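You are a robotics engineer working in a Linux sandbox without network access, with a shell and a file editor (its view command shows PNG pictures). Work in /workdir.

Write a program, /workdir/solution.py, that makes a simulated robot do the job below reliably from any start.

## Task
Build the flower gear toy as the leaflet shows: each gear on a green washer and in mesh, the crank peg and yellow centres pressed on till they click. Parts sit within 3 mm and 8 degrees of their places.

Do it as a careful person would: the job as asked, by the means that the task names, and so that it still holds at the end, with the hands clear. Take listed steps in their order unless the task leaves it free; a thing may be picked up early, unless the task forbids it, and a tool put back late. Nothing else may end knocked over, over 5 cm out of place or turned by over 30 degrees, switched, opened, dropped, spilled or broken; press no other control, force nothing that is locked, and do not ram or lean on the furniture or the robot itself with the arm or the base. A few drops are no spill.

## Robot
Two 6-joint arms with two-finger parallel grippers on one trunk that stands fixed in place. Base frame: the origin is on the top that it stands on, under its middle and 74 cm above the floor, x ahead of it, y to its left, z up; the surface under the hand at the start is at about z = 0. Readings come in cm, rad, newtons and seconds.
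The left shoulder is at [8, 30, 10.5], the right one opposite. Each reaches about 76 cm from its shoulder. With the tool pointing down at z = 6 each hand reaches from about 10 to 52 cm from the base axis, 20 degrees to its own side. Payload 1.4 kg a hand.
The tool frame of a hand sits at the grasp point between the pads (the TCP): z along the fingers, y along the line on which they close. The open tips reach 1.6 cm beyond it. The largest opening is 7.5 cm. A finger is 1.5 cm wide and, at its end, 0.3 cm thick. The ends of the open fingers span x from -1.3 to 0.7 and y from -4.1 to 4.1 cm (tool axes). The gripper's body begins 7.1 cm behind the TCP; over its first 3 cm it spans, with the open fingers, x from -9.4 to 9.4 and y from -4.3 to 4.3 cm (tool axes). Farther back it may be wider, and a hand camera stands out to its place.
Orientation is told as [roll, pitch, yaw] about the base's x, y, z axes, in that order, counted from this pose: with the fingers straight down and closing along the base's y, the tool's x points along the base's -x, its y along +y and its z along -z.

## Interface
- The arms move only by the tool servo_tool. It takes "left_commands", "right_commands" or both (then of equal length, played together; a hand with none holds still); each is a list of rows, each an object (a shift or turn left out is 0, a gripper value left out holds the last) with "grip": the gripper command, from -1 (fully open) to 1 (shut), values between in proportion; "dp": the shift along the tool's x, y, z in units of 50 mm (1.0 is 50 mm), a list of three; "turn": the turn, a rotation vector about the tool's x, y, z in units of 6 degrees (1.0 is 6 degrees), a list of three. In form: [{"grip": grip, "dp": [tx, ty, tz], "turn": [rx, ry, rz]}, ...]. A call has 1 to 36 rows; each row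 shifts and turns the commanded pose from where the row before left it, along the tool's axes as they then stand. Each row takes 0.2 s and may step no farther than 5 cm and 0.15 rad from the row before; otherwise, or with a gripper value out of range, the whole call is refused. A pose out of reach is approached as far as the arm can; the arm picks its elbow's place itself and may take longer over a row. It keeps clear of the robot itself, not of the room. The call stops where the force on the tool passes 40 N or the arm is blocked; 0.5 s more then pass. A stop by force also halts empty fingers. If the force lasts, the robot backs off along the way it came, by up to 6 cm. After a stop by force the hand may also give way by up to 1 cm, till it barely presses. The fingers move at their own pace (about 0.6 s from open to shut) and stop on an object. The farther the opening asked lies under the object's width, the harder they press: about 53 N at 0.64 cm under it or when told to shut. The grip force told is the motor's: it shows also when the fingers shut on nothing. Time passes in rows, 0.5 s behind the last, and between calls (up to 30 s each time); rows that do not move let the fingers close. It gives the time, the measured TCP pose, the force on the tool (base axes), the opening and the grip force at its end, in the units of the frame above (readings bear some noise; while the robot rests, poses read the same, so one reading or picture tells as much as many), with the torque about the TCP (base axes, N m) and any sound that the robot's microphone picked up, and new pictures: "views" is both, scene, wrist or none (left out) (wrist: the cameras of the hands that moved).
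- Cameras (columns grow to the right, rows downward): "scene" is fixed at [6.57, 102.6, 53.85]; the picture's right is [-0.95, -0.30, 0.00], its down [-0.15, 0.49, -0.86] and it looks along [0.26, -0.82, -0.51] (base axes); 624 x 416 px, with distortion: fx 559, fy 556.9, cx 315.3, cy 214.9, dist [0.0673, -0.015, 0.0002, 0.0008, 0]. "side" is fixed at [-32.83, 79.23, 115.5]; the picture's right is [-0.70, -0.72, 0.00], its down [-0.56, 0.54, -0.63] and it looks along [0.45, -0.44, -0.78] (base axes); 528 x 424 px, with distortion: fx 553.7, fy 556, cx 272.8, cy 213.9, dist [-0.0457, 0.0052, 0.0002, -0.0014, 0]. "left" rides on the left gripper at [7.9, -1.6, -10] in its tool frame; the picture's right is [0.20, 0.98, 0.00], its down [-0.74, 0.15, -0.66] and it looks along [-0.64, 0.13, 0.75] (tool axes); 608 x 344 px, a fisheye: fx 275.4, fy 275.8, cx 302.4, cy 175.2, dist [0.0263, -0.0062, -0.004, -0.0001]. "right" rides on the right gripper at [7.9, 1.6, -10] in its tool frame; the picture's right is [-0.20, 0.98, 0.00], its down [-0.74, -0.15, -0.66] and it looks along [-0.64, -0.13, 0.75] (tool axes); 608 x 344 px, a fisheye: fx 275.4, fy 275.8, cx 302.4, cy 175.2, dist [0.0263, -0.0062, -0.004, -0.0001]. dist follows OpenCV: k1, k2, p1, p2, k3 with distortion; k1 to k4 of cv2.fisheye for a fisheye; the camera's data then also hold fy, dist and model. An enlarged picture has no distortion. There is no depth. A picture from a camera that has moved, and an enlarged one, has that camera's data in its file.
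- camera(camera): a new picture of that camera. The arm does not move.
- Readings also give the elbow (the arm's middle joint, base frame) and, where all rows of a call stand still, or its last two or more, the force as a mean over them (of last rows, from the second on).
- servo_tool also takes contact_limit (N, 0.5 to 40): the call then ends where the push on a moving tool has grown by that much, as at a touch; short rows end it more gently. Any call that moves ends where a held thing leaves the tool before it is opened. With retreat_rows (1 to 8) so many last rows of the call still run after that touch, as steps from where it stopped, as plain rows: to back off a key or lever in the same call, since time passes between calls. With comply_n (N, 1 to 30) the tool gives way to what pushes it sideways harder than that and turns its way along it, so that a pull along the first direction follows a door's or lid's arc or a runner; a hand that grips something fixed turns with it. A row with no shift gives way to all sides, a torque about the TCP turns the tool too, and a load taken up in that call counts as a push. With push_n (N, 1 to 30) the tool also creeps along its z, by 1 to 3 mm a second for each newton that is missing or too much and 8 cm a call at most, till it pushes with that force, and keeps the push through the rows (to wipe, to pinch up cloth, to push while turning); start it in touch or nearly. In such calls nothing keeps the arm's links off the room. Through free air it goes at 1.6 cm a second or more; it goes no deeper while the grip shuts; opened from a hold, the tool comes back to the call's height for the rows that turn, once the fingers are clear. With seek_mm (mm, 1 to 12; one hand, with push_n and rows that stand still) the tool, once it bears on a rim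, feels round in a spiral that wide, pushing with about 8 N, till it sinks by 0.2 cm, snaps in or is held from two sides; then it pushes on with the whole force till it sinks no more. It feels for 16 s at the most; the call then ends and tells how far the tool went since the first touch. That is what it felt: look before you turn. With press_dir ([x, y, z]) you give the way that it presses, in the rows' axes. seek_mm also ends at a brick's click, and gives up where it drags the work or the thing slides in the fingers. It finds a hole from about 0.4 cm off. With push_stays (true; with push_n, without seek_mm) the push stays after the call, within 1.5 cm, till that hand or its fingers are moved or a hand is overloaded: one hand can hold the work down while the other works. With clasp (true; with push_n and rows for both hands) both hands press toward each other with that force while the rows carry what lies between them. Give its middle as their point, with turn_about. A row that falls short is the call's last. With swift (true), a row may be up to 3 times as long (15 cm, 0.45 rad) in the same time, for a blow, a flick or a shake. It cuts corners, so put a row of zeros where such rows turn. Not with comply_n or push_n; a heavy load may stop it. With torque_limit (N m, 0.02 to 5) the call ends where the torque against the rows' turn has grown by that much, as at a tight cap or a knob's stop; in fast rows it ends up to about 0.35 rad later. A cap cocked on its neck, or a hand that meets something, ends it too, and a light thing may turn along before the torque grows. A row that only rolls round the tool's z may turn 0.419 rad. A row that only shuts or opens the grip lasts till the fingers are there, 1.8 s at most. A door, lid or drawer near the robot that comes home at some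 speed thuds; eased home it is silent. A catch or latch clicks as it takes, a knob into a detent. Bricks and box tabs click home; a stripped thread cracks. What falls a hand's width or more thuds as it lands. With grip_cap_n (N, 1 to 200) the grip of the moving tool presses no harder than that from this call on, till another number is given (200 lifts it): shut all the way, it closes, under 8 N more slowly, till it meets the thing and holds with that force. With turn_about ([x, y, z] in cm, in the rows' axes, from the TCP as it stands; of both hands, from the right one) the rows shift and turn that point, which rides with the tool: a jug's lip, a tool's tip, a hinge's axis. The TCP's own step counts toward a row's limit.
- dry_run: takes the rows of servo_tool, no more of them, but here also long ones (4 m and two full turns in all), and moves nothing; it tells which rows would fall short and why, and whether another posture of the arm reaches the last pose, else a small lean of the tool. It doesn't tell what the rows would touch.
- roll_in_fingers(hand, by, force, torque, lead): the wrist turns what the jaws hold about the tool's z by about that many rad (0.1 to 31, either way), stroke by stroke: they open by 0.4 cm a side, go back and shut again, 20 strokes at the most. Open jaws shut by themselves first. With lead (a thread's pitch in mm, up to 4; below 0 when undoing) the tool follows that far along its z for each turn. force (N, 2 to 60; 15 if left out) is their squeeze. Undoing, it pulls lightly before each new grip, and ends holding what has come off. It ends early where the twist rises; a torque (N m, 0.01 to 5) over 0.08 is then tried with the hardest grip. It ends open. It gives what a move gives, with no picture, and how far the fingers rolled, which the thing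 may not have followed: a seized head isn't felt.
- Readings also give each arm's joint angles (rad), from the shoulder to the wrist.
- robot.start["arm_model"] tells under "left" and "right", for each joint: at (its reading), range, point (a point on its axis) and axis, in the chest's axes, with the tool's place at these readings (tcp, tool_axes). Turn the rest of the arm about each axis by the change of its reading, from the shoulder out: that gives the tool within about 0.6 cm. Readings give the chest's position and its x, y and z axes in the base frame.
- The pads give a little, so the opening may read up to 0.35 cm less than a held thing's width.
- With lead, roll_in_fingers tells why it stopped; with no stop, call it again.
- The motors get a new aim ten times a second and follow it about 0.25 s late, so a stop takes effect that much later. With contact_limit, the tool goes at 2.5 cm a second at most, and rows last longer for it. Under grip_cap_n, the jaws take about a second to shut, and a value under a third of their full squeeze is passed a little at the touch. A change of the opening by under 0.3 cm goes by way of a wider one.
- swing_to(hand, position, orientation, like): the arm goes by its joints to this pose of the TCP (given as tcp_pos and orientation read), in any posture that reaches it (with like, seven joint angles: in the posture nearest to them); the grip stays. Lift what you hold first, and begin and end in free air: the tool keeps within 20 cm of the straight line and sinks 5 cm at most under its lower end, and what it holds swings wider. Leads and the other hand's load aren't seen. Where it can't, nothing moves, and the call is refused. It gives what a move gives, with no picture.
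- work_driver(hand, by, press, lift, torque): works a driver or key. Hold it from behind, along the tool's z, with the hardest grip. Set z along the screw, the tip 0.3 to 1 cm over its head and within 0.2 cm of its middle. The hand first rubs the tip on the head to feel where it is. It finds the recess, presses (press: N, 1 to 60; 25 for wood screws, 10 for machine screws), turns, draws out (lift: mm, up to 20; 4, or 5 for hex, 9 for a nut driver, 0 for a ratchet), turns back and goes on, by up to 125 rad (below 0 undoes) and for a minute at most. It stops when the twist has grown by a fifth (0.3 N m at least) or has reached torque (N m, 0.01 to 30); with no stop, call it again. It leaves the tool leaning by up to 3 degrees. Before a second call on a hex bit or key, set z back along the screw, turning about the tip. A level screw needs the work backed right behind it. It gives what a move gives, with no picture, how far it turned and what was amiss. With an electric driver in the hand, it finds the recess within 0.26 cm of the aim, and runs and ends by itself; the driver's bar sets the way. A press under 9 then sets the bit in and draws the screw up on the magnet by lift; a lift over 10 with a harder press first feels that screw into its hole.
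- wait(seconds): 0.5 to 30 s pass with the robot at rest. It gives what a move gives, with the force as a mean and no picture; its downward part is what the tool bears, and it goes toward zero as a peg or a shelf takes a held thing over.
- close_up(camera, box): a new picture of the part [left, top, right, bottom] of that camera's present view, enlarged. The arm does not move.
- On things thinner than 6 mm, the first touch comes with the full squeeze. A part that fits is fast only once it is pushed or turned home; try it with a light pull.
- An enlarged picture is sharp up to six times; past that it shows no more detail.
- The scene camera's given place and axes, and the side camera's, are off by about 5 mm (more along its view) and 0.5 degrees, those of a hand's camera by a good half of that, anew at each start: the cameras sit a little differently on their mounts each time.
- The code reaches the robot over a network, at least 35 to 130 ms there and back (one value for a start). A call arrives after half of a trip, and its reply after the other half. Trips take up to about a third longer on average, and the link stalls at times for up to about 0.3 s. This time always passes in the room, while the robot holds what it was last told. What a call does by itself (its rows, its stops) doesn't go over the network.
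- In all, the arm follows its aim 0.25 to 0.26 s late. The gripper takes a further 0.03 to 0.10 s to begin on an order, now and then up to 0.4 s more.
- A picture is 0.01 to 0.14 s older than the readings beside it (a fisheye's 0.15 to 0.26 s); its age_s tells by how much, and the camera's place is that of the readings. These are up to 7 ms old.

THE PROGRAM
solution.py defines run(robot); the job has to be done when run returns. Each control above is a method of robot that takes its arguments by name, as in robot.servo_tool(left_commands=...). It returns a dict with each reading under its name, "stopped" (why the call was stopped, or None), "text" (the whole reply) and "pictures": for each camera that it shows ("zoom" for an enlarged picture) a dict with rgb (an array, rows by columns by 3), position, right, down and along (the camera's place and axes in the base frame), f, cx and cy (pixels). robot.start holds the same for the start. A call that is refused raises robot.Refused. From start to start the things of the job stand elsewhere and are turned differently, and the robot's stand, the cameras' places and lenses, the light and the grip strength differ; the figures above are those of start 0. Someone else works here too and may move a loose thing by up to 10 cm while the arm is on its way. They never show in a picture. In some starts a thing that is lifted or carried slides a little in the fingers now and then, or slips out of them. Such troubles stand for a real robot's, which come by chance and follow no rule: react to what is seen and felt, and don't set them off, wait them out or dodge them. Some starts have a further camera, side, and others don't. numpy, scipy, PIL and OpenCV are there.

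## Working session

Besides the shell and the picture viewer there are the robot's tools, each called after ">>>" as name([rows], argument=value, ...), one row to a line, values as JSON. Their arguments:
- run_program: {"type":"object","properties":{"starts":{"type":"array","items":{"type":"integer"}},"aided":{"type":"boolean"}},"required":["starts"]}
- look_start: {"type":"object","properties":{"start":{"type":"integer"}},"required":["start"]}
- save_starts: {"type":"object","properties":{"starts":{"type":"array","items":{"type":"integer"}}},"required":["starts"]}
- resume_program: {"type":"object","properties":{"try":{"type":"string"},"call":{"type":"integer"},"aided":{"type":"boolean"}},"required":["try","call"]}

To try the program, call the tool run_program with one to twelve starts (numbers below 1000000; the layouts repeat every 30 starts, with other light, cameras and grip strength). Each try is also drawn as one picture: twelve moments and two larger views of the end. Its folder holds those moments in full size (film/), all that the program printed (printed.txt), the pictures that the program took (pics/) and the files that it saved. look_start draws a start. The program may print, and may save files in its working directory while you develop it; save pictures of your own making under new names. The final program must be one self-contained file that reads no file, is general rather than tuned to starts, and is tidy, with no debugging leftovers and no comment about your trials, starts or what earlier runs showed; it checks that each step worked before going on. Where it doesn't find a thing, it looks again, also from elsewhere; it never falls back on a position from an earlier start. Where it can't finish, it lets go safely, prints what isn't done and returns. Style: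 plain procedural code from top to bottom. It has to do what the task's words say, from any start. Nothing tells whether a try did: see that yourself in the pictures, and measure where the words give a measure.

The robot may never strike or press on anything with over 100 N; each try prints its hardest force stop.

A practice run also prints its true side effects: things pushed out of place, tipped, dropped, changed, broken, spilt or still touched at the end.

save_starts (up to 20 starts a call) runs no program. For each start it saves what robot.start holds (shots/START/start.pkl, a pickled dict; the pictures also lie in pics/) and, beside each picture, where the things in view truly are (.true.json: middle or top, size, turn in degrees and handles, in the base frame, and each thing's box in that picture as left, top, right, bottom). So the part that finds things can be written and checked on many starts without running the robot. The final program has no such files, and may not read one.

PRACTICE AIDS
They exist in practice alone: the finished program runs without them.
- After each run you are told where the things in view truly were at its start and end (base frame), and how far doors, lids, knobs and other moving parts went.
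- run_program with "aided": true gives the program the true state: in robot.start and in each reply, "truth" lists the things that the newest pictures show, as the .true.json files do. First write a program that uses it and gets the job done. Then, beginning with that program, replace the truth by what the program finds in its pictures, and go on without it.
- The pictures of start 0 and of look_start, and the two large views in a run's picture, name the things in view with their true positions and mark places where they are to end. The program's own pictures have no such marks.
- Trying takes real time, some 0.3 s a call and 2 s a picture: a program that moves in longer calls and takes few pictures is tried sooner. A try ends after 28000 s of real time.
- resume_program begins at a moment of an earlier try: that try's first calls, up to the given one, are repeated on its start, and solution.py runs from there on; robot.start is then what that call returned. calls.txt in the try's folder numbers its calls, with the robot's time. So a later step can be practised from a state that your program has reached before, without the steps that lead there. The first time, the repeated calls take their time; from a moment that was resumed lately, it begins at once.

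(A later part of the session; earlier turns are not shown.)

```bash
cd /workdir && ls && ls src tmp runs | head -150 && wc -l src/*.py solution.py && cat tmp/mk.sh tmp/dbg.py tmp/inj.py
```

```text
__pycache__
old
pics
runs
shots
solution.py
src
start0
tmp
runs:
003_start2
004_start2
005_start12
005_start3
006_start1
007_start22
007_start9
008_start3
009_start13
010_start13
011_start9
012_start9
013_start9
014_start9
015_start9
016_start22
016_start9
017_start22
017_start3
017_start4
017_start9
018_start18
019_start18
019_start3
020_start0
020_start10
020_start13
020_start17
020_start19
020_start20
020_start24
020_start26
020_start27
020_start29
020_start5
020_start7
021_start18
021_start22
021_start3
021_start9
022_start0
022_start24
022_start3
022_start9
023_start1
023_start17
023_start19
023_start2
023_start24
023_start4
023_start5
023_start7
024_start17
024_start19
024_start4
024_start7
025_start17
025_start19
025_start36
025_start38
025_start4
025_start40
025_start41
025_start7
026_start19
026_start38
026_start40
026_start42
026_start43
026_start44
026_start45
026_start46
027_start48
027_start50
027_start51
027_start52
027_start53
027_start55
027_start56
027_start57
027_start58
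027_start59
028_start51
029_start56

src:
a_head.py
b_geom.py
c_vision.py
d_arm.py
e_sight.py
f_map.py
g_plan.py
h_job.py

tmp:
a.png
b.png
base.py
base2.pkl
base2.py
base3.pkl
big.py
col.py
dbg.py
dry.py
dry2.py
dry3.py
dry4.py
dry5.py
dry6.py
dry7.py
dry_all.pkl
e1.py
e10.py
e2.py
e3.py
e4.py
e5.py
e6.py
e7.py
e8.py
e9.py
ed.py
err.pkl
err.py
err2.py
ev.py
fing.py
fing2.py
geo.py
geo2.py
geo3.py
inj.py
kin.py
lay.png
lay.py
lays.py
lf.py
mk.sh
mont.py
off.py
orc.py
orc2.py
orc3.py
pl.py
reach.py
rect.py
s0.png
    72 src/a_head.py
   103 src/b_geom.py
   215 src/c_vision.py
   313 src/d_arm.py
   141 src/e_sight.py
   141 src/f_map.py
   231 src/g_plan.py
   508 src/h_job.py
  1785 solution.py
  3509 total
#!/bin/bash
cd /workdir; cat src/[a-z]_*.py tmp/dbg.py "$@" > solution.py; python3 -m py_compile solution.py; python3 -m pyflakes solution.py 2>/dev/null | head


import pickle, os, traceback
np.set_printoptions(precision=2, suppress=True, linewidth=200)
TRACE = []
def slim(p): return {k: np.clip(v + 0.5 * (v.dtype != np.uint8), 0, 255).astype(np.uint8) if k == 'rgb' else v for k, v in p.items() if k != 'image'}
def truth(job, name, p):
    T = [t for t in job.reply.get('truth', []) if name in t['name']]
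    return min(T, key=lambda t: apart(t['centre'], p)) if T else None
NAME = {WASHER: 'washer', CENTRE: 'centre', PEG: 'peg', **dict.fromkeys(GEARS, 'petal gear')}
def trace(tag, *a):
    n = len(TRACE)
    if tag == 'call':
        job, arm, aim = a; r = job.reply; h = arm.name
        print('      . %.0fs c%d %s lag %s w %.2f F %s' % (r['time_s'], CALLS[0], h[0], ((aim - arm.q) * 1e3).round().astype(int), arm.opening, np.round(r.get(h + '_mean force', r[h + '_wrist_force']), 0)), r['stopped'] or '', {k: v for k, v in r.items() if not k.startswith(('left', 'right', 'chest', 'stops so')) and k not in ('truth', 'pictures', 'text', 'time_s', 'stopped')} or '')
        if r['stopped']: print('!! stopped', r['time_s'], 'c%d' % CALLS[0], r['stopped'][:110], arm.held)
        if r['time_s'] > CALLS[1] + 330 or r['time_s'] > 1400: raise SystemError('time')
    elif tag == 'sight':
        kind, picture, found, guess = a
        d = untwist(inverse(guess) @ found.pose)
        print('  #%d sight %s len %.1f share %.2f noise %.2f d' % (n, kind, found.length, found.share, getattr(found, 'noise', 0)), d[:3] * 10, np.degrees(d[3:]))
        TRACE.append((tag, kind, slim(picture), found.pose, guess, found.length, found.share))
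    elif tag == 'tips':
        picture, spots, miss, chi = a
        print('  #%d tips' % n, miss, 'chi %.1f' % chi)
        TRACE.append((tag, slim(picture), spots, miss))
    elif tag == 'held':
        job, arm = a; G = hand_at([0, 0, GRIP_LEVEL[arm.held]], 0, arm.lean) @ grip_of(job)
        print('   held', arm.held, G[:3, 3], np.degrees([np.arcsin(-G[1, 2]), np.arcsin(G[0, 2]), yaw_of(G)]))
    elif tag == 'stud':
        job, world, scores, picture, pose = a; t = truth(job, 'petal gear', world[:2, 3])
        print('  #%d stud' % n, (scores / np.median(scores)), 'yaw - true', t and round(np.degrees(wrapped(yaw_of(world) - np.radians(t['yaw'])))))
        TRACE.append(('sight', 'red', slim(picture), pose, pose, scores, 'stud'))
    elif tag == 'placed':
        CALLS[1] = a[0].reply['time_s']
        job, place, height = a; t = truth(job, NAME[place.kind], seat_of(job, place)[:2, 3])
        print('== placed', place.kind, '%.0fs' % job.reply['time_s'], height if height is None else round(height, 2), 'turn', round(np.degrees(wrapped(yaw_of(place.pose) - place.turn)), 1), 'true', t and (t['centre'], t['tilt'], t['yaw']))
    elif tag == 'blob': pass
    elif tag == 'dry run':
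        if not a[0].startswith('every'): print('   dry run', a[0][:170])
    elif tag[0] == '!': print(tag, *a)
    else: print('  ', tag, *a)
CALLS = [0, 0]
class Counted:
    def __init__(self, robot): self.robot = robot; self.start = robot.start; self.Refused = robot.Refused
    def __getattr__(self, name):
        def call(**k):
            CALLS[0] += 1
            return getattr(self.robot, name)(**k)
        return call
_log = open('log.txt', 'w')
_print = print
def print(*a):
    _print(*a, file=_log, flush=True)
    if str(a[0]).startswith(('Not done', 'Done', '!!')): _print(*a)
_run = run
def run(robot):
    try: _run(Counted(robot))
    except SystemError: print('!! cut off')
    except Exception: print('!!', traceback.format_exc()[-700:])
    finally: pickle.dump(TRACE, open('trace.pkl', 'wb'))


_rng = np.random.default_rng(int(os.getcwd().split('start')[-1].split('/')[0]) if 'start' in os.getcwd() else int(np.random.rand() * 1e6))
DROPS = {int(k): float(_rng.uniform(0.1, 1.0)) for k in [_rng.integers(0, 5), _rng.integers(2, 5), _rng.integers(5, 10), _rng.integers(11, 16)]}
print('   drops', DROPS, os.getcwd())
_follow = follow
def follow(job, arm, path, **options):
    import inspect
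    callers = [f.function for f in inspect.stack()[1:3]]
    if callers == ['go', 'mount'] and len(job.built) in DROPS and holding(arm):
        share = DROPS.pop(len(job.built))
        full = np.vstack([np.linspace(a, b, 2 + int(np.abs(b - a).max() / 0.05))[1:] for a, b in zip([true_angles(job, arm), *path], path)])
        _follow(job, arm, list(full[:max(int(len(full) * share), 1)]))
        steer(job, arm, [], opening=5, rest=3)
        steer(job, arm, [], opening=0, rest=4)
        print('!! test drop', arm.held, round(share, 2), pose_of(job, 'held', arm)[:3, 3], 'from board %.1f' % from_board(job, pose_of(job, 'held', arm)[:3, 3] * [1, 1, 0]))
        CALLS[1] = job.reply['time_s']
        arm.aim, arm.in_step = arm.q, False
        return False
    return _follow(job, arm, path, **options)
```

```bash
cd /workdir && cat src/a_head.py src/b_geom.py src/c_vision.py
```

```text
"""Build the flower gear toy as its leaflet shows.

Lengths are in cm, angles in rad, poses are 4 x 4 matrices. The hand frame has its origin between the
fingertips, z up along the fingers, y along the closing line and x away from the hand's camera.
"""
from contextlib import suppress
from types import SimpleNamespace

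import cv2
import numpy as np
from scipy.spatial.transform import Rotation

# The toy. The board's frame lies on the table under its middle, with the green strip towards -y.
BOARD_HALF = (13.0, 6.6)
BOARD_TOP = 2.36
AXLES = np.array([[-8.011, -0.488], [-3.703, 2.204], [-0.094, -0.616], [3.611, 2.076], [8.011, -0.464]])
AXLE_SHOULDER = BOARD_TOP + 2.8
AXLE_TOP = BOARD_TOP + 3.44
GEARS = ('red', 'blue', 'pink', 'orange', 'purple')
TEETH = {'red': 12, 'blue': 8, 'pink': 10, 'orange': 8, 'purple': 12}
WASHER, CENTRE, PEG = 'green', 'yellow', 'teal'
NAMES = {WASHER: 'green washer', **{gear: gear + ' gear' for gear in GEARS}, PEG: 'crank peg', CENTRE: 'yellow centre'}
HEIGHT = {WASHER: 0.9, CENTRE: 1.2, PEG: 3.4, **dict.fromkeys(GEARS, 1.9)}
RADIUS = {WASHER: 1.75, CENTRE: 1.0, PEG: 0.7, **{gear: n / 4 + 0.39 for gear, n in TEETH.items()}}
FOLDS = {WASHER: 5, CENTRE: 0, PEG: 0, **TEETH}
DISC = 0.8
STUD_OFFSET, STUD_HEIGHT = 2.1, 0.8
SEATED = 0.42

# For each part: its width between the pads, the opening that goes round it, and how high it is gripped.
WIDTH = {WASHER: 3.3, CENTRE: 2.0, PEG: 1.4, **dict.fromkeys(GEARS, 2.0)}
OPENING = {WASHER: 5.0, CENTRE: 3.6, PEG: 3.2, **dict.fromkeys(GEARS, 3.0)}
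PIN = {WASHER: AXLE_TOP - BOARD_TOP, CENTRE: AXLE_TOP - AXLE_SHOULDER, PEG: STUD_HEIGHT,
       **dict.fromkeys(GEARS, AXLE_TOP - BOARD_TOP - HEIGHT[WASHER])}
GRIP_LEVEL = {WASHER: 0.0, CENTRE: 0.0, PEG: 1.9, **dict.fromkeys(GEARS, DISC)}

# The leaflet's half width, height and backward lean, and the cells of the table's map.
LEAFLET = (21.0, 26.0, np.radians(30))
MAP_X, MAP_Y = np.arange(-30, 100, 0.5), np.arange(-90, 90, 0.5)

# Colours once the table's wood is balanced to WOOD: hue, its spread in degrees, least saturation.
WOOD = np.array([180.0, 143.0, 92.0])
HUES = {'red': (4, 9, 0.5), 'orange': (21, 8, 0.62), 'yellow': (50, 9, 0.5), 'green': (107, 27, 0.28),
        'teal': (160, 26, 0.2), 'blue': (224, 20, 0.28), 'purple': (274, 24, 0.22), 'pink': (342, 13, 0.28)}

# The robot.
HANDS = ('left', 'right')
JOINTS = [0, 1, 3, 4, 5, 6]
FLIP = np.diag([-1.0, 1.0, -1.0, 1.0])
FRICTION_LAG = np.array([4.0, 13.0, 7.5, 9.5, 7.0, 7.0]) / 1000
PLAY_WIDTH = np.array([3.3, 1.5, 1.5, 1.5, 1.5, 1.5]) / 1000
JOINT_STEP = 0.085
WIDEST = 7.5
GIVE = 0.07
TIP_CORNER = (-0.7, 0.16, -1.6)
TIP_MIDDLE = np.array([0.15, 0.0, -1.6])
FINGER_BACK = ([-1.6, -0.6, 1.5, 3.3, 4.5], [0.8, 1.3, 3.0, 6.0, 9.4])
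MAST = [((0, 0, 0), (0, 0, 2), 6.0), ((3, 0, 0), (-15, 0, 40), 4.0)]
LEANS = np.radians([0, 10, 20, 32, 45, -14, -26])
SEARCH = [(0, 0), (0, 0), (0.13, 0), (-0.13, 0), (0, 0.13), (0, -0.13), (0.26, 0), (-0.26, 0)]

# Hand poses as heading towards the middle, reach, height of the tips, turn towards the middle and lean.
PARKED = (-0.3, 21, 12, 0.0, 0.1)
SURVEY = [(0.25, 22, 14, 0.0, 0.05), (0.2, 23, 14, -1.3, 0.0), (0.7, 25, 14, 0.6, 0.0)]

# The estimator's state: the board, the part in view and the part in the hand; then for each arm four terms
# for every joint, the seat of its camera and the stand of its foot.
BOARD, PART, HELD = slice(0, 3), slice(3, 9), slice(9, 15)
OFFSET, DRIFT, SAG, PLAY, MOUNT, STAND = (slice(i, i + 6) for i in range(0, 36, 6))
DRIFT_SIZE = np.array([1.2, 1.0, 1.5, 2.0, 2.0, 2.0]) / 1000


# ---------------------------------------------------------------- geometry

def frame(rotation=np.eye(3), position=(0, 0, 0)):
    pose = np.zeros(np.shape(rotation)[:-2] + (4, 4))
    pose[..., :3, :3], pose[..., :3, 3], pose[..., 3, 3] = rotation, position, 1
    return pose


def spin(axis, angle):
    """Rotation matrices about the x, y or z axis (0, 1 or 2)."""
    i, j = (axis + 1) % 3, (axis + 2) % 3
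    matrix = np.zeros(np.shape(angle) + (3, 3))
    matrix[..., axis, axis] = 1
    matrix[..., i, i] = matrix[..., j, j] = np.cos(angle)
    matrix[..., j, i], matrix[..., i, j] = np.sin(angle), -np.sin(angle)
    return matrix


def flat(x, y, z=0.0, yaw=0.0):
    return frame(spin(2, yaw), (x, y, z))


def lifted(pose, height):
    return flat(0, 0, height) @ pose


def inverse(pose):
    return frame(pose[:3, :3].T, -pose[:3, :3].T @ pose[:3, 3])


def moved(pose, points):
    return np.asarray(points) @ pose[:3, :3].T + pose[:3, 3]


def twist(six):
    return frame(cv2.Rodrigues(np.array(six[3:], float))[0], six[:3])


def untwist(pose):
    return np.r_[pose[:3, 3], Rotation.from_matrix(pose[:3, :3]).as_rotvec()]


def yaw_of(pose):
    return np.arctan2(pose[1, 0], pose[0, 0])


def tilt_of(pose):
    return np.arccos(np.clip(pose[2, 2], -1, 1))


def wrapped(angle, period=2 * np.pi):
    return (angle + period / 2) % period - period / 2


def apart(a, b):
    return np.hypot(a[0] - b[0], a[1] - b[1])


def slopes(function, at, step=1e-5):
    """The Jacobian of a function, by differences."""
    value = function(at)
    return np.array([(function(at + step * unit) - value) / step for unit in np.eye(len(at))]).T


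def ring(rx, ry, z, x=0.0, y=0.0, yaw=0.0, count=32):
    angle = np.arange(count) * 2 * np.pi / count
    return np.c_[rx * np.cos(angle) + x, ry * np.sin(angle) + y, np.full(count, z)] @ spin(2, yaw).T


def rounded_box(half, radius, z, y=0.0):
    angle = np.concatenate([np.linspace(k, k + 1, 9) for k in range(4)]) * np.pi / 2
    corner = np.repeat([[1, 1], [-1, 1], [-1, -1], [1, -1]], 9, axis=0) * (np.array(half) - radius)
    return np.c_[corner + radius * np.c_[np.cos(angle), np.sin(angle)] + [0, y], np.full(36, z)]


def lathe(profile, rx=0.0, ry=0.0, **place):
    """A convex solid from (radius, height) pairs; rx and ry stretch it into an oval."""
    return np.vstack([ring(rx + r, ry + r, z, **place) for r, z in profile])


def shape_of(kind):
    """A thing as a list of convex solids: (colour, layer, corner points)."""
    if kind == 'board':
        strip = [rounded_box((5.985, 0.486), 0.02, z, -5.505) for z in (BOARD_TOP, BOARD_TOP + 0.2)]
        return [('white', 0, rounded_box(BOARD_HALF, 1.63, BOARD_TOP - 0.12)), ('green', 1, np.vstack(strip))]
    if kind == 'stud':
        return [('red', 0, lathe([(0.3, 0), (0.3, STUD_HEIGHT - 0.12), (0.18, STUD_HEIGHT)]))]
    if kind == CENTRE:
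        solids = [lathe([(0.835, 0), (1, 0.165), (1, 1.005), (0.853, 1.2)], count=64)]
    elif kind == PEG:
        solids = [lathe([(0.58, 0), (0.7, 0.12), (0.7, 3.28), (0.6, 3.38)], count=48)]
    elif kind == WASHER:
        petal = [(-0.2, 0), (0, 0.2), (0, 0.758), (-0.036, 0.836), (-0.119, 0.87)]
        solids = [lathe([(0.8, 0), (0.8, 0.8)])]
        solids += [lathe(petal, 0.7, 0.669, x=1.042, yaw=k * 2 * np.pi / 5, count=24) for k in range(5)]
    else:
        n = TEETH[kind]
        tooth = [(-0.08, 0), (0, 0.08), (0, DISC - 0.05), (-0.05, DISC)]
        solids = [lathe([(n / 4 - 0.59, 0), (n / 4 - 0.59, DISC)], count=48), lathe([(1, DISC), (1, 1.9)], count=48)]
        solids += [lathe(tooth, 0.71, 0.329, x=RADIUS[kind] - 0.71, yaw=k * 2 * np.pi / n, count=20) for k in range(n)]
    return [(kind, 0, solid) for solid in solids]


# ---------------------------------------------------------------- pictures

def camera_pose(picture):
    u, _, v = np.linalg.svd(np.c_[picture['right'], picture['down'], picture['along']])
    return frame(u @ v, picture['position'])


def pixels(picture, points):
    """Where points, given in the camera's frame, show in the picture."""
    x, y, z = np.moveaxis(points, -1, 0)
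    k = picture.get('dist', np.zeros(5))
    if picture.get('model') == 'fisheye':
        r = np.maximum(np.hypot(x, y), 1e-9)
        angle = np.arctan2(r, z)
        square = np.minimum(angle ** 2, 1.7)
        scale = angle * (1 + square * (k[0] + square * (k[1] + square * (k[2] + square * k[3])))) / r
        a, b = x * scale, y * scale
    else:
        a, b = x / np.maximum(z, 1e-3), y / np.maximum(z, 1e-3)
        square = np.minimum(a * a + b * b, 1.0)
        scale = 1 + square * (k[0] + square * (k[1] + square * k[4]))
        a, b = a * scale, b * scale
    return np.stack([picture['f'] * a + picture['cx'], picture.get('fy', picture['f']) * b + picture['cy']], -1)


def in_picture(picture, spots, margin=4):
    height, width = picture['rgb'].shape[:2]
    x, y = spots[..., 0], spots[..., 1]
    inside = (x > margin) & (x < width - 1 - margin) & (y > margin) & (y < height - 1 - margin)
    if picture.get('model') == 'fisheye':
        inside &= np.hypot(x - picture['cx'], y - picture['cy']) < 0.485 * width - margin
    return inside


def hsv_of(rgb):
    flat_rgb = np.clip(rgb, 0, None).astype(np.float32).reshape(1, -1, 3) / 255
    return cv2.cvtColor(flat_rgb, cv2.COLOR_RGB2HSV).reshape(rgb.shape)


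def looks(colour, hsv):
    hue, saturation, value = np.moveaxis(hsv, -1, 0)
    if colour == 'white':
        return (saturation < 0.27) & (value > 0.4)
    if colour == 'dark':
        return (saturation < np.where(hue < 70, 0.52, 0.36)) & (saturation * value < 0.14) & (value < 0.4) | (value < 0.08)
    if colour == 'wood':
        return (np.abs(hue - 34) < 7) & (saturation > 0.3) & (saturation < 0.68) & (value > 0.2)
    middle, spread, least = HUES[colour]
    if colour == CENTRE:
        spread = np.where(saturation > 0.74, spread + 4, spread)
    return (np.abs(wrapped(hue - middle, 360)) < spread) & (saturation > least) & (value > 0.1)


def colour_gain(picture):
    """The gains that bring the table's wood to its usual colour."""
    hue, saturation, value = np.moveaxis(hsv_of(picture['rgb']), -1, 0)
    wood = (hue > 18) & (hue < 52) & (saturation > 0.28) & (saturation < 0.75) & (value > 0.3)
    return WOOD / np.median(picture['rgb'][wood], axis=0) if wood.mean() > 0.05 else np.ones(3)


def balanced(picture, gain=None):
    gain = colour_gain(picture) if gain is None else gain
    return {**picture, 'image': (picture['rgb'] * gain).astype(np.float32), 'gain': gain}


def sampled(picture, points):
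    """The colours (HSV) at a grid of points in the camera's frame; black where they are out of view."""
    spots = pixels(picture, points)
    colours = cv2.remap(picture['image'], spots.astype(np.float32), None, cv2.INTER_LINEAR)
    return hsv_of(colours * (in_picture(picture, spots, 1) & (points[..., 2] > 0))[..., None])


def grid(xs, ys, z):
    return np.stack([*np.meshgrid(xs, ys), np.full((len(ys), len(xs)), z)], -1)


def shadow_of(corners, eye, z=0.0):
    return eye[:2] + (corners[:, :2] - eye[:2]) * ((eye[2] - z) / (eye[2] - corners[:, 2]))[:, None]


def best_match(layers, templates):
    """The highest mean correlation of evidence layers with templates, and its cell counted from the middle."""
    scores = 0
    for layer, template in zip(layers, templates):
        within, beside = np.maximum(template, 0), np.maximum(-template, 0)
        weights = (within / within.sum() - beside / beside.sum()) / 2 / len(layers)
        scores = scores + cv2.matchTemplate(layer.astype(np.float32), weights.astype(np.float32), cv2.TM_CCORR)
    shifts = np.moveaxis(np.indices(scores.shape)[::-1], 0, -1) - np.array(scores.shape[::-1]) // 2
    best = np.argmax(scores - 0.02 * np.linalg.norm(shifts, axis=-1) / len(scores))
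    return scores.flat[best], shifts.reshape(-1, 2)[best]


def locate(picture, shape, pose, slack, turns, cell=0.06):
    """Slide and turn a thing's silhouette over the picture near a pose: the best pose and its score, up to 1."""
    corners = np.vstack([solid[2] for solid in shape])
    eye, level = inverse(pose)[:3, 3], np.median(corners[:, 2])
    half = int(np.linalg.norm(shadow_of(corners, eye, level), axis=1).max() / cell) + 8
    steps = np.arange(-half - int(slack / cell), half + int(slack / cell) + 1) * cell
    hsv = sampled(picture, moved(pose, grid(steps, steps, level)))
    colours = sorted({solid[0] for solid in shape})
    layers = [np.where(looks(colour, hsv), 1, np.where(looks('dark', hsv), 0, -1)) for colour in colours]
    rim = cv2.getStructuringElement(cv2.MORPH_ELLIPSE, (13, 13))
    best = (-1, pose)
    for turn in turns:
        masks = np.zeros((len(colours), 2 * half + 1, 2 * half + 1), np.uint8)
        for colour, _, solid in shape:
            shadow = shadow_of(solid @ spin(2, turn).T, eye, level) / cell + half
            hull = cv2.convexHull(np.round(shadow * 16).astype(np.int32))
            cv2.fillConvexPoly(masks[colours.index(colour)], hull, 1, shift=4)
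        score, shift = best_match(layers, [2.0 * m - cv2.dilate(m, rim) - 0.8 * cv2.erode(m, rim) for m in masks])
        if score > best[0]:
            best = (score, pose @ flat(*shift * cell, 0, turn))
    return best[1], best[0]


def outline(shape, eye, step):
    """Points on a shape's silhouette as seen from eye: positions, tangents and colours."""
    hulls, samples = [], []
    for index, (_, _, corners) in enumerate(shape):
        shadow = shadow_of(corners, eye)
        first = cv2.convexHull(shadow.astype(np.float32), returnPoints=False)[:, 0]
        second = np.roll(first, -1)
        side = shadow[second] - shadow[first]
        length = np.maximum(np.linalg.norm(side, axis=1), 1e-9)
        normal = np.c_[side[:, 1], -side[:, 0]] / length[:, None]
        hulls.append((normal, (normal * shadow[first]).sum(1)))
        walked = np.r_[0, np.cumsum(length)]
        stops = np.arange(step / 2, walked[-1], step)
        edge = np.searchsorted(walked, stops) - 1
        share = ((stops - walked[edge]) / length[edge])[:, None]
        along = corners[second[edge]] - corners[first[edge]]
        samples.append(np.c_[corners[first[edge]] + along * share, along,
                             shadow[first[edge]] + side[edge] * share, np.full(len(edge), index)])
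    samples = np.vstack(samples)
    owner = samples[:, 8].astype(int)
    layer = np.array([solid[1] for solid in shape])[owner]
    free = np.ones(len(samples), bool)
    for index, (normal, bound) in enumerate(hulls):
        covered = (samples[:, 6:8] @ normal.T - bound).max(1) < 0.03
        free &= ~(covered & (owner != index) & (shape[index][1] >= layer))
    return samples[free, :3], samples[free, 3:6], np.array([solid[0] for solid in shape])[owner[free]]


def across(picture, pose, points, tangents, offset):
    """The colours at offsets (in pixels) across an outline, with the outline's pixels and normals."""
    spot = pixels(picture, moved(pose, points))
    along = pixels(picture, moved(pose, points + tangents * 1e-3)) - spot
    along /= np.maximum(np.linalg.norm(along, axis=1), 1e-12)[:, None]
    normal = np.c_[-along[:, 1], along[:, 0]]
    line = spot[:, None] + normal[:, None] * offset[None, :, None]
    profile = sum(cv2.remap(picture['image'], (line + k * along[:, None]).astype(np.float32), None, cv2.INTER_CUBIC)
                  for k in (-1, 0, 1)) / 3
    return profile, spot, normal


def edges(picture, pose, points, tangents, colours, reach):
    """Search across a predicted outline for the thing's edge: found or not, where, and the normals."""
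    offset = np.arange(-reach - 4, reach + 4.01, 0.5)
    profile, spot, normal = across(picture, pose, points, tangents, offset)
    change = np.roll(profile, -1, 1) - np.roll(profile, 1, 1)
    behind = np.roll(profile, -6, 1)
    brighter = (change * behind).sum(2) / np.maximum(np.linalg.norm(behind, axis=2), 1)
    shadow_proof = np.where(colours == 'white', 0.0, 0.96)[:, None]
    strength = np.sqrt(np.maximum((change ** 2).sum(2) - shadow_proof * brighter ** 2, 0))
    hsv = hsv_of(profile)
    fitting = np.zeros(strength.shape, bool)
    for colour in set(colours):
        rows = colours == colour
        like = looks(colour, hsv[rows])
        ends = ~np.roll(like, -5, 1) | (colour == 'white') & (brighter[rows] < -15)
        fitting[rows] = np.roll(like, 5, 1) & ends
    dark = looks('dark', hsv)
    fitting &= ~np.roll(dark, -5, 1) & ~np.roll(dark, -7, 1) & (np.abs(offset) <= reach)
    fitting &= (strength >= np.roll(strength, 1, 1)) & (strength > np.roll(strength, -1, 1))
    score = np.where(fitting, strength * np.exp(-0.5 * (offset / reach) ** 2), 0)
    row, best = np.arange(len(spot)), np.clip(score.argmax(1), 1, len(offset) - 2)
    before, peak, after = (strength[row, best + k] for k in (-1, 0, 1))
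    shift = offset[best] + np.clip(0.25 * (before - after) / np.minimum(before - 2 * peak + after, -1e-6), -1, 1)
    return (score[row, best] > 2.5) & in_picture(picture, spot), spot + normal * shift[:, None], normal


def fit(picture, shape, guess, doubt, start=None, reach=None):
    """Fit a shape's pose (in the camera's frame) to its edges, given a guess and that guess's covariance."""
    pose = guess if start is None else start
    scale = picture['f'] / np.linalg.norm(pose[:3, 3])
    size = max(np.abs(solid[2]).max() for solid in shape)
    if reach is None:
        reach = 2.5 * np.sqrt(np.trace(doubt[:3, :3]) + size ** 2 * np.trace(doubt[3:, 3:]) / 2)
    widest = np.clip(reach * scale, 6, 36)
    trust, knowledge = np.linalg.inv(doubt), np.zeros((6, 6))
    result = SimpleNamespace(pose=pose, doubt=doubt, length=0.0, share=0.0)
    step = max(2.5 / scale, size / 60)
    for search in [*np.geomspace(widest, 3, 2 + int(np.log2(widest / 3) * 1.5)), 3]:
        if inverse(pose)[2, 3] < 4:
            return result
        points, tangents, colours = outline(shape, inverse(pose)[:3, 3], step)
        found, target, normal = edges(picture, pose, points, tangents, colours, search)
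        if found.sum() < 12:
            return result

        def misses(six):
            return ((pixels(picture, moved(pose @ twist(six), points[found])) - target[found]) * normal[found]).sum(1)

        for _ in range(3):
            off, jacobian = misses(np.zeros(6)), slopes(misses, np.zeros(6))
            noise = max(1.5 * np.median(np.abs(off)), 0.2)
            weight = 1 / (1 + (off / noise / 2) ** 2) ** 2 / noise ** 2 / 6
            knowledge = jacobian.T @ (jacobian * weight[:, None])
            pull = jacobian.T @ (weight * off) + trust @ untwist(inverse(guess) @ pose)
            pose = pose @ twist(-np.linalg.solve(knowledge + trust, pull))
    close = np.abs(off) < max(0.7, 0.025 * scale)
    return SimpleNamespace(pose=pose, doubt=np.linalg.inv(knowledge + trust), length=close.sum() * step,
                           share=close.sum() / len(points), noise=noise)
```

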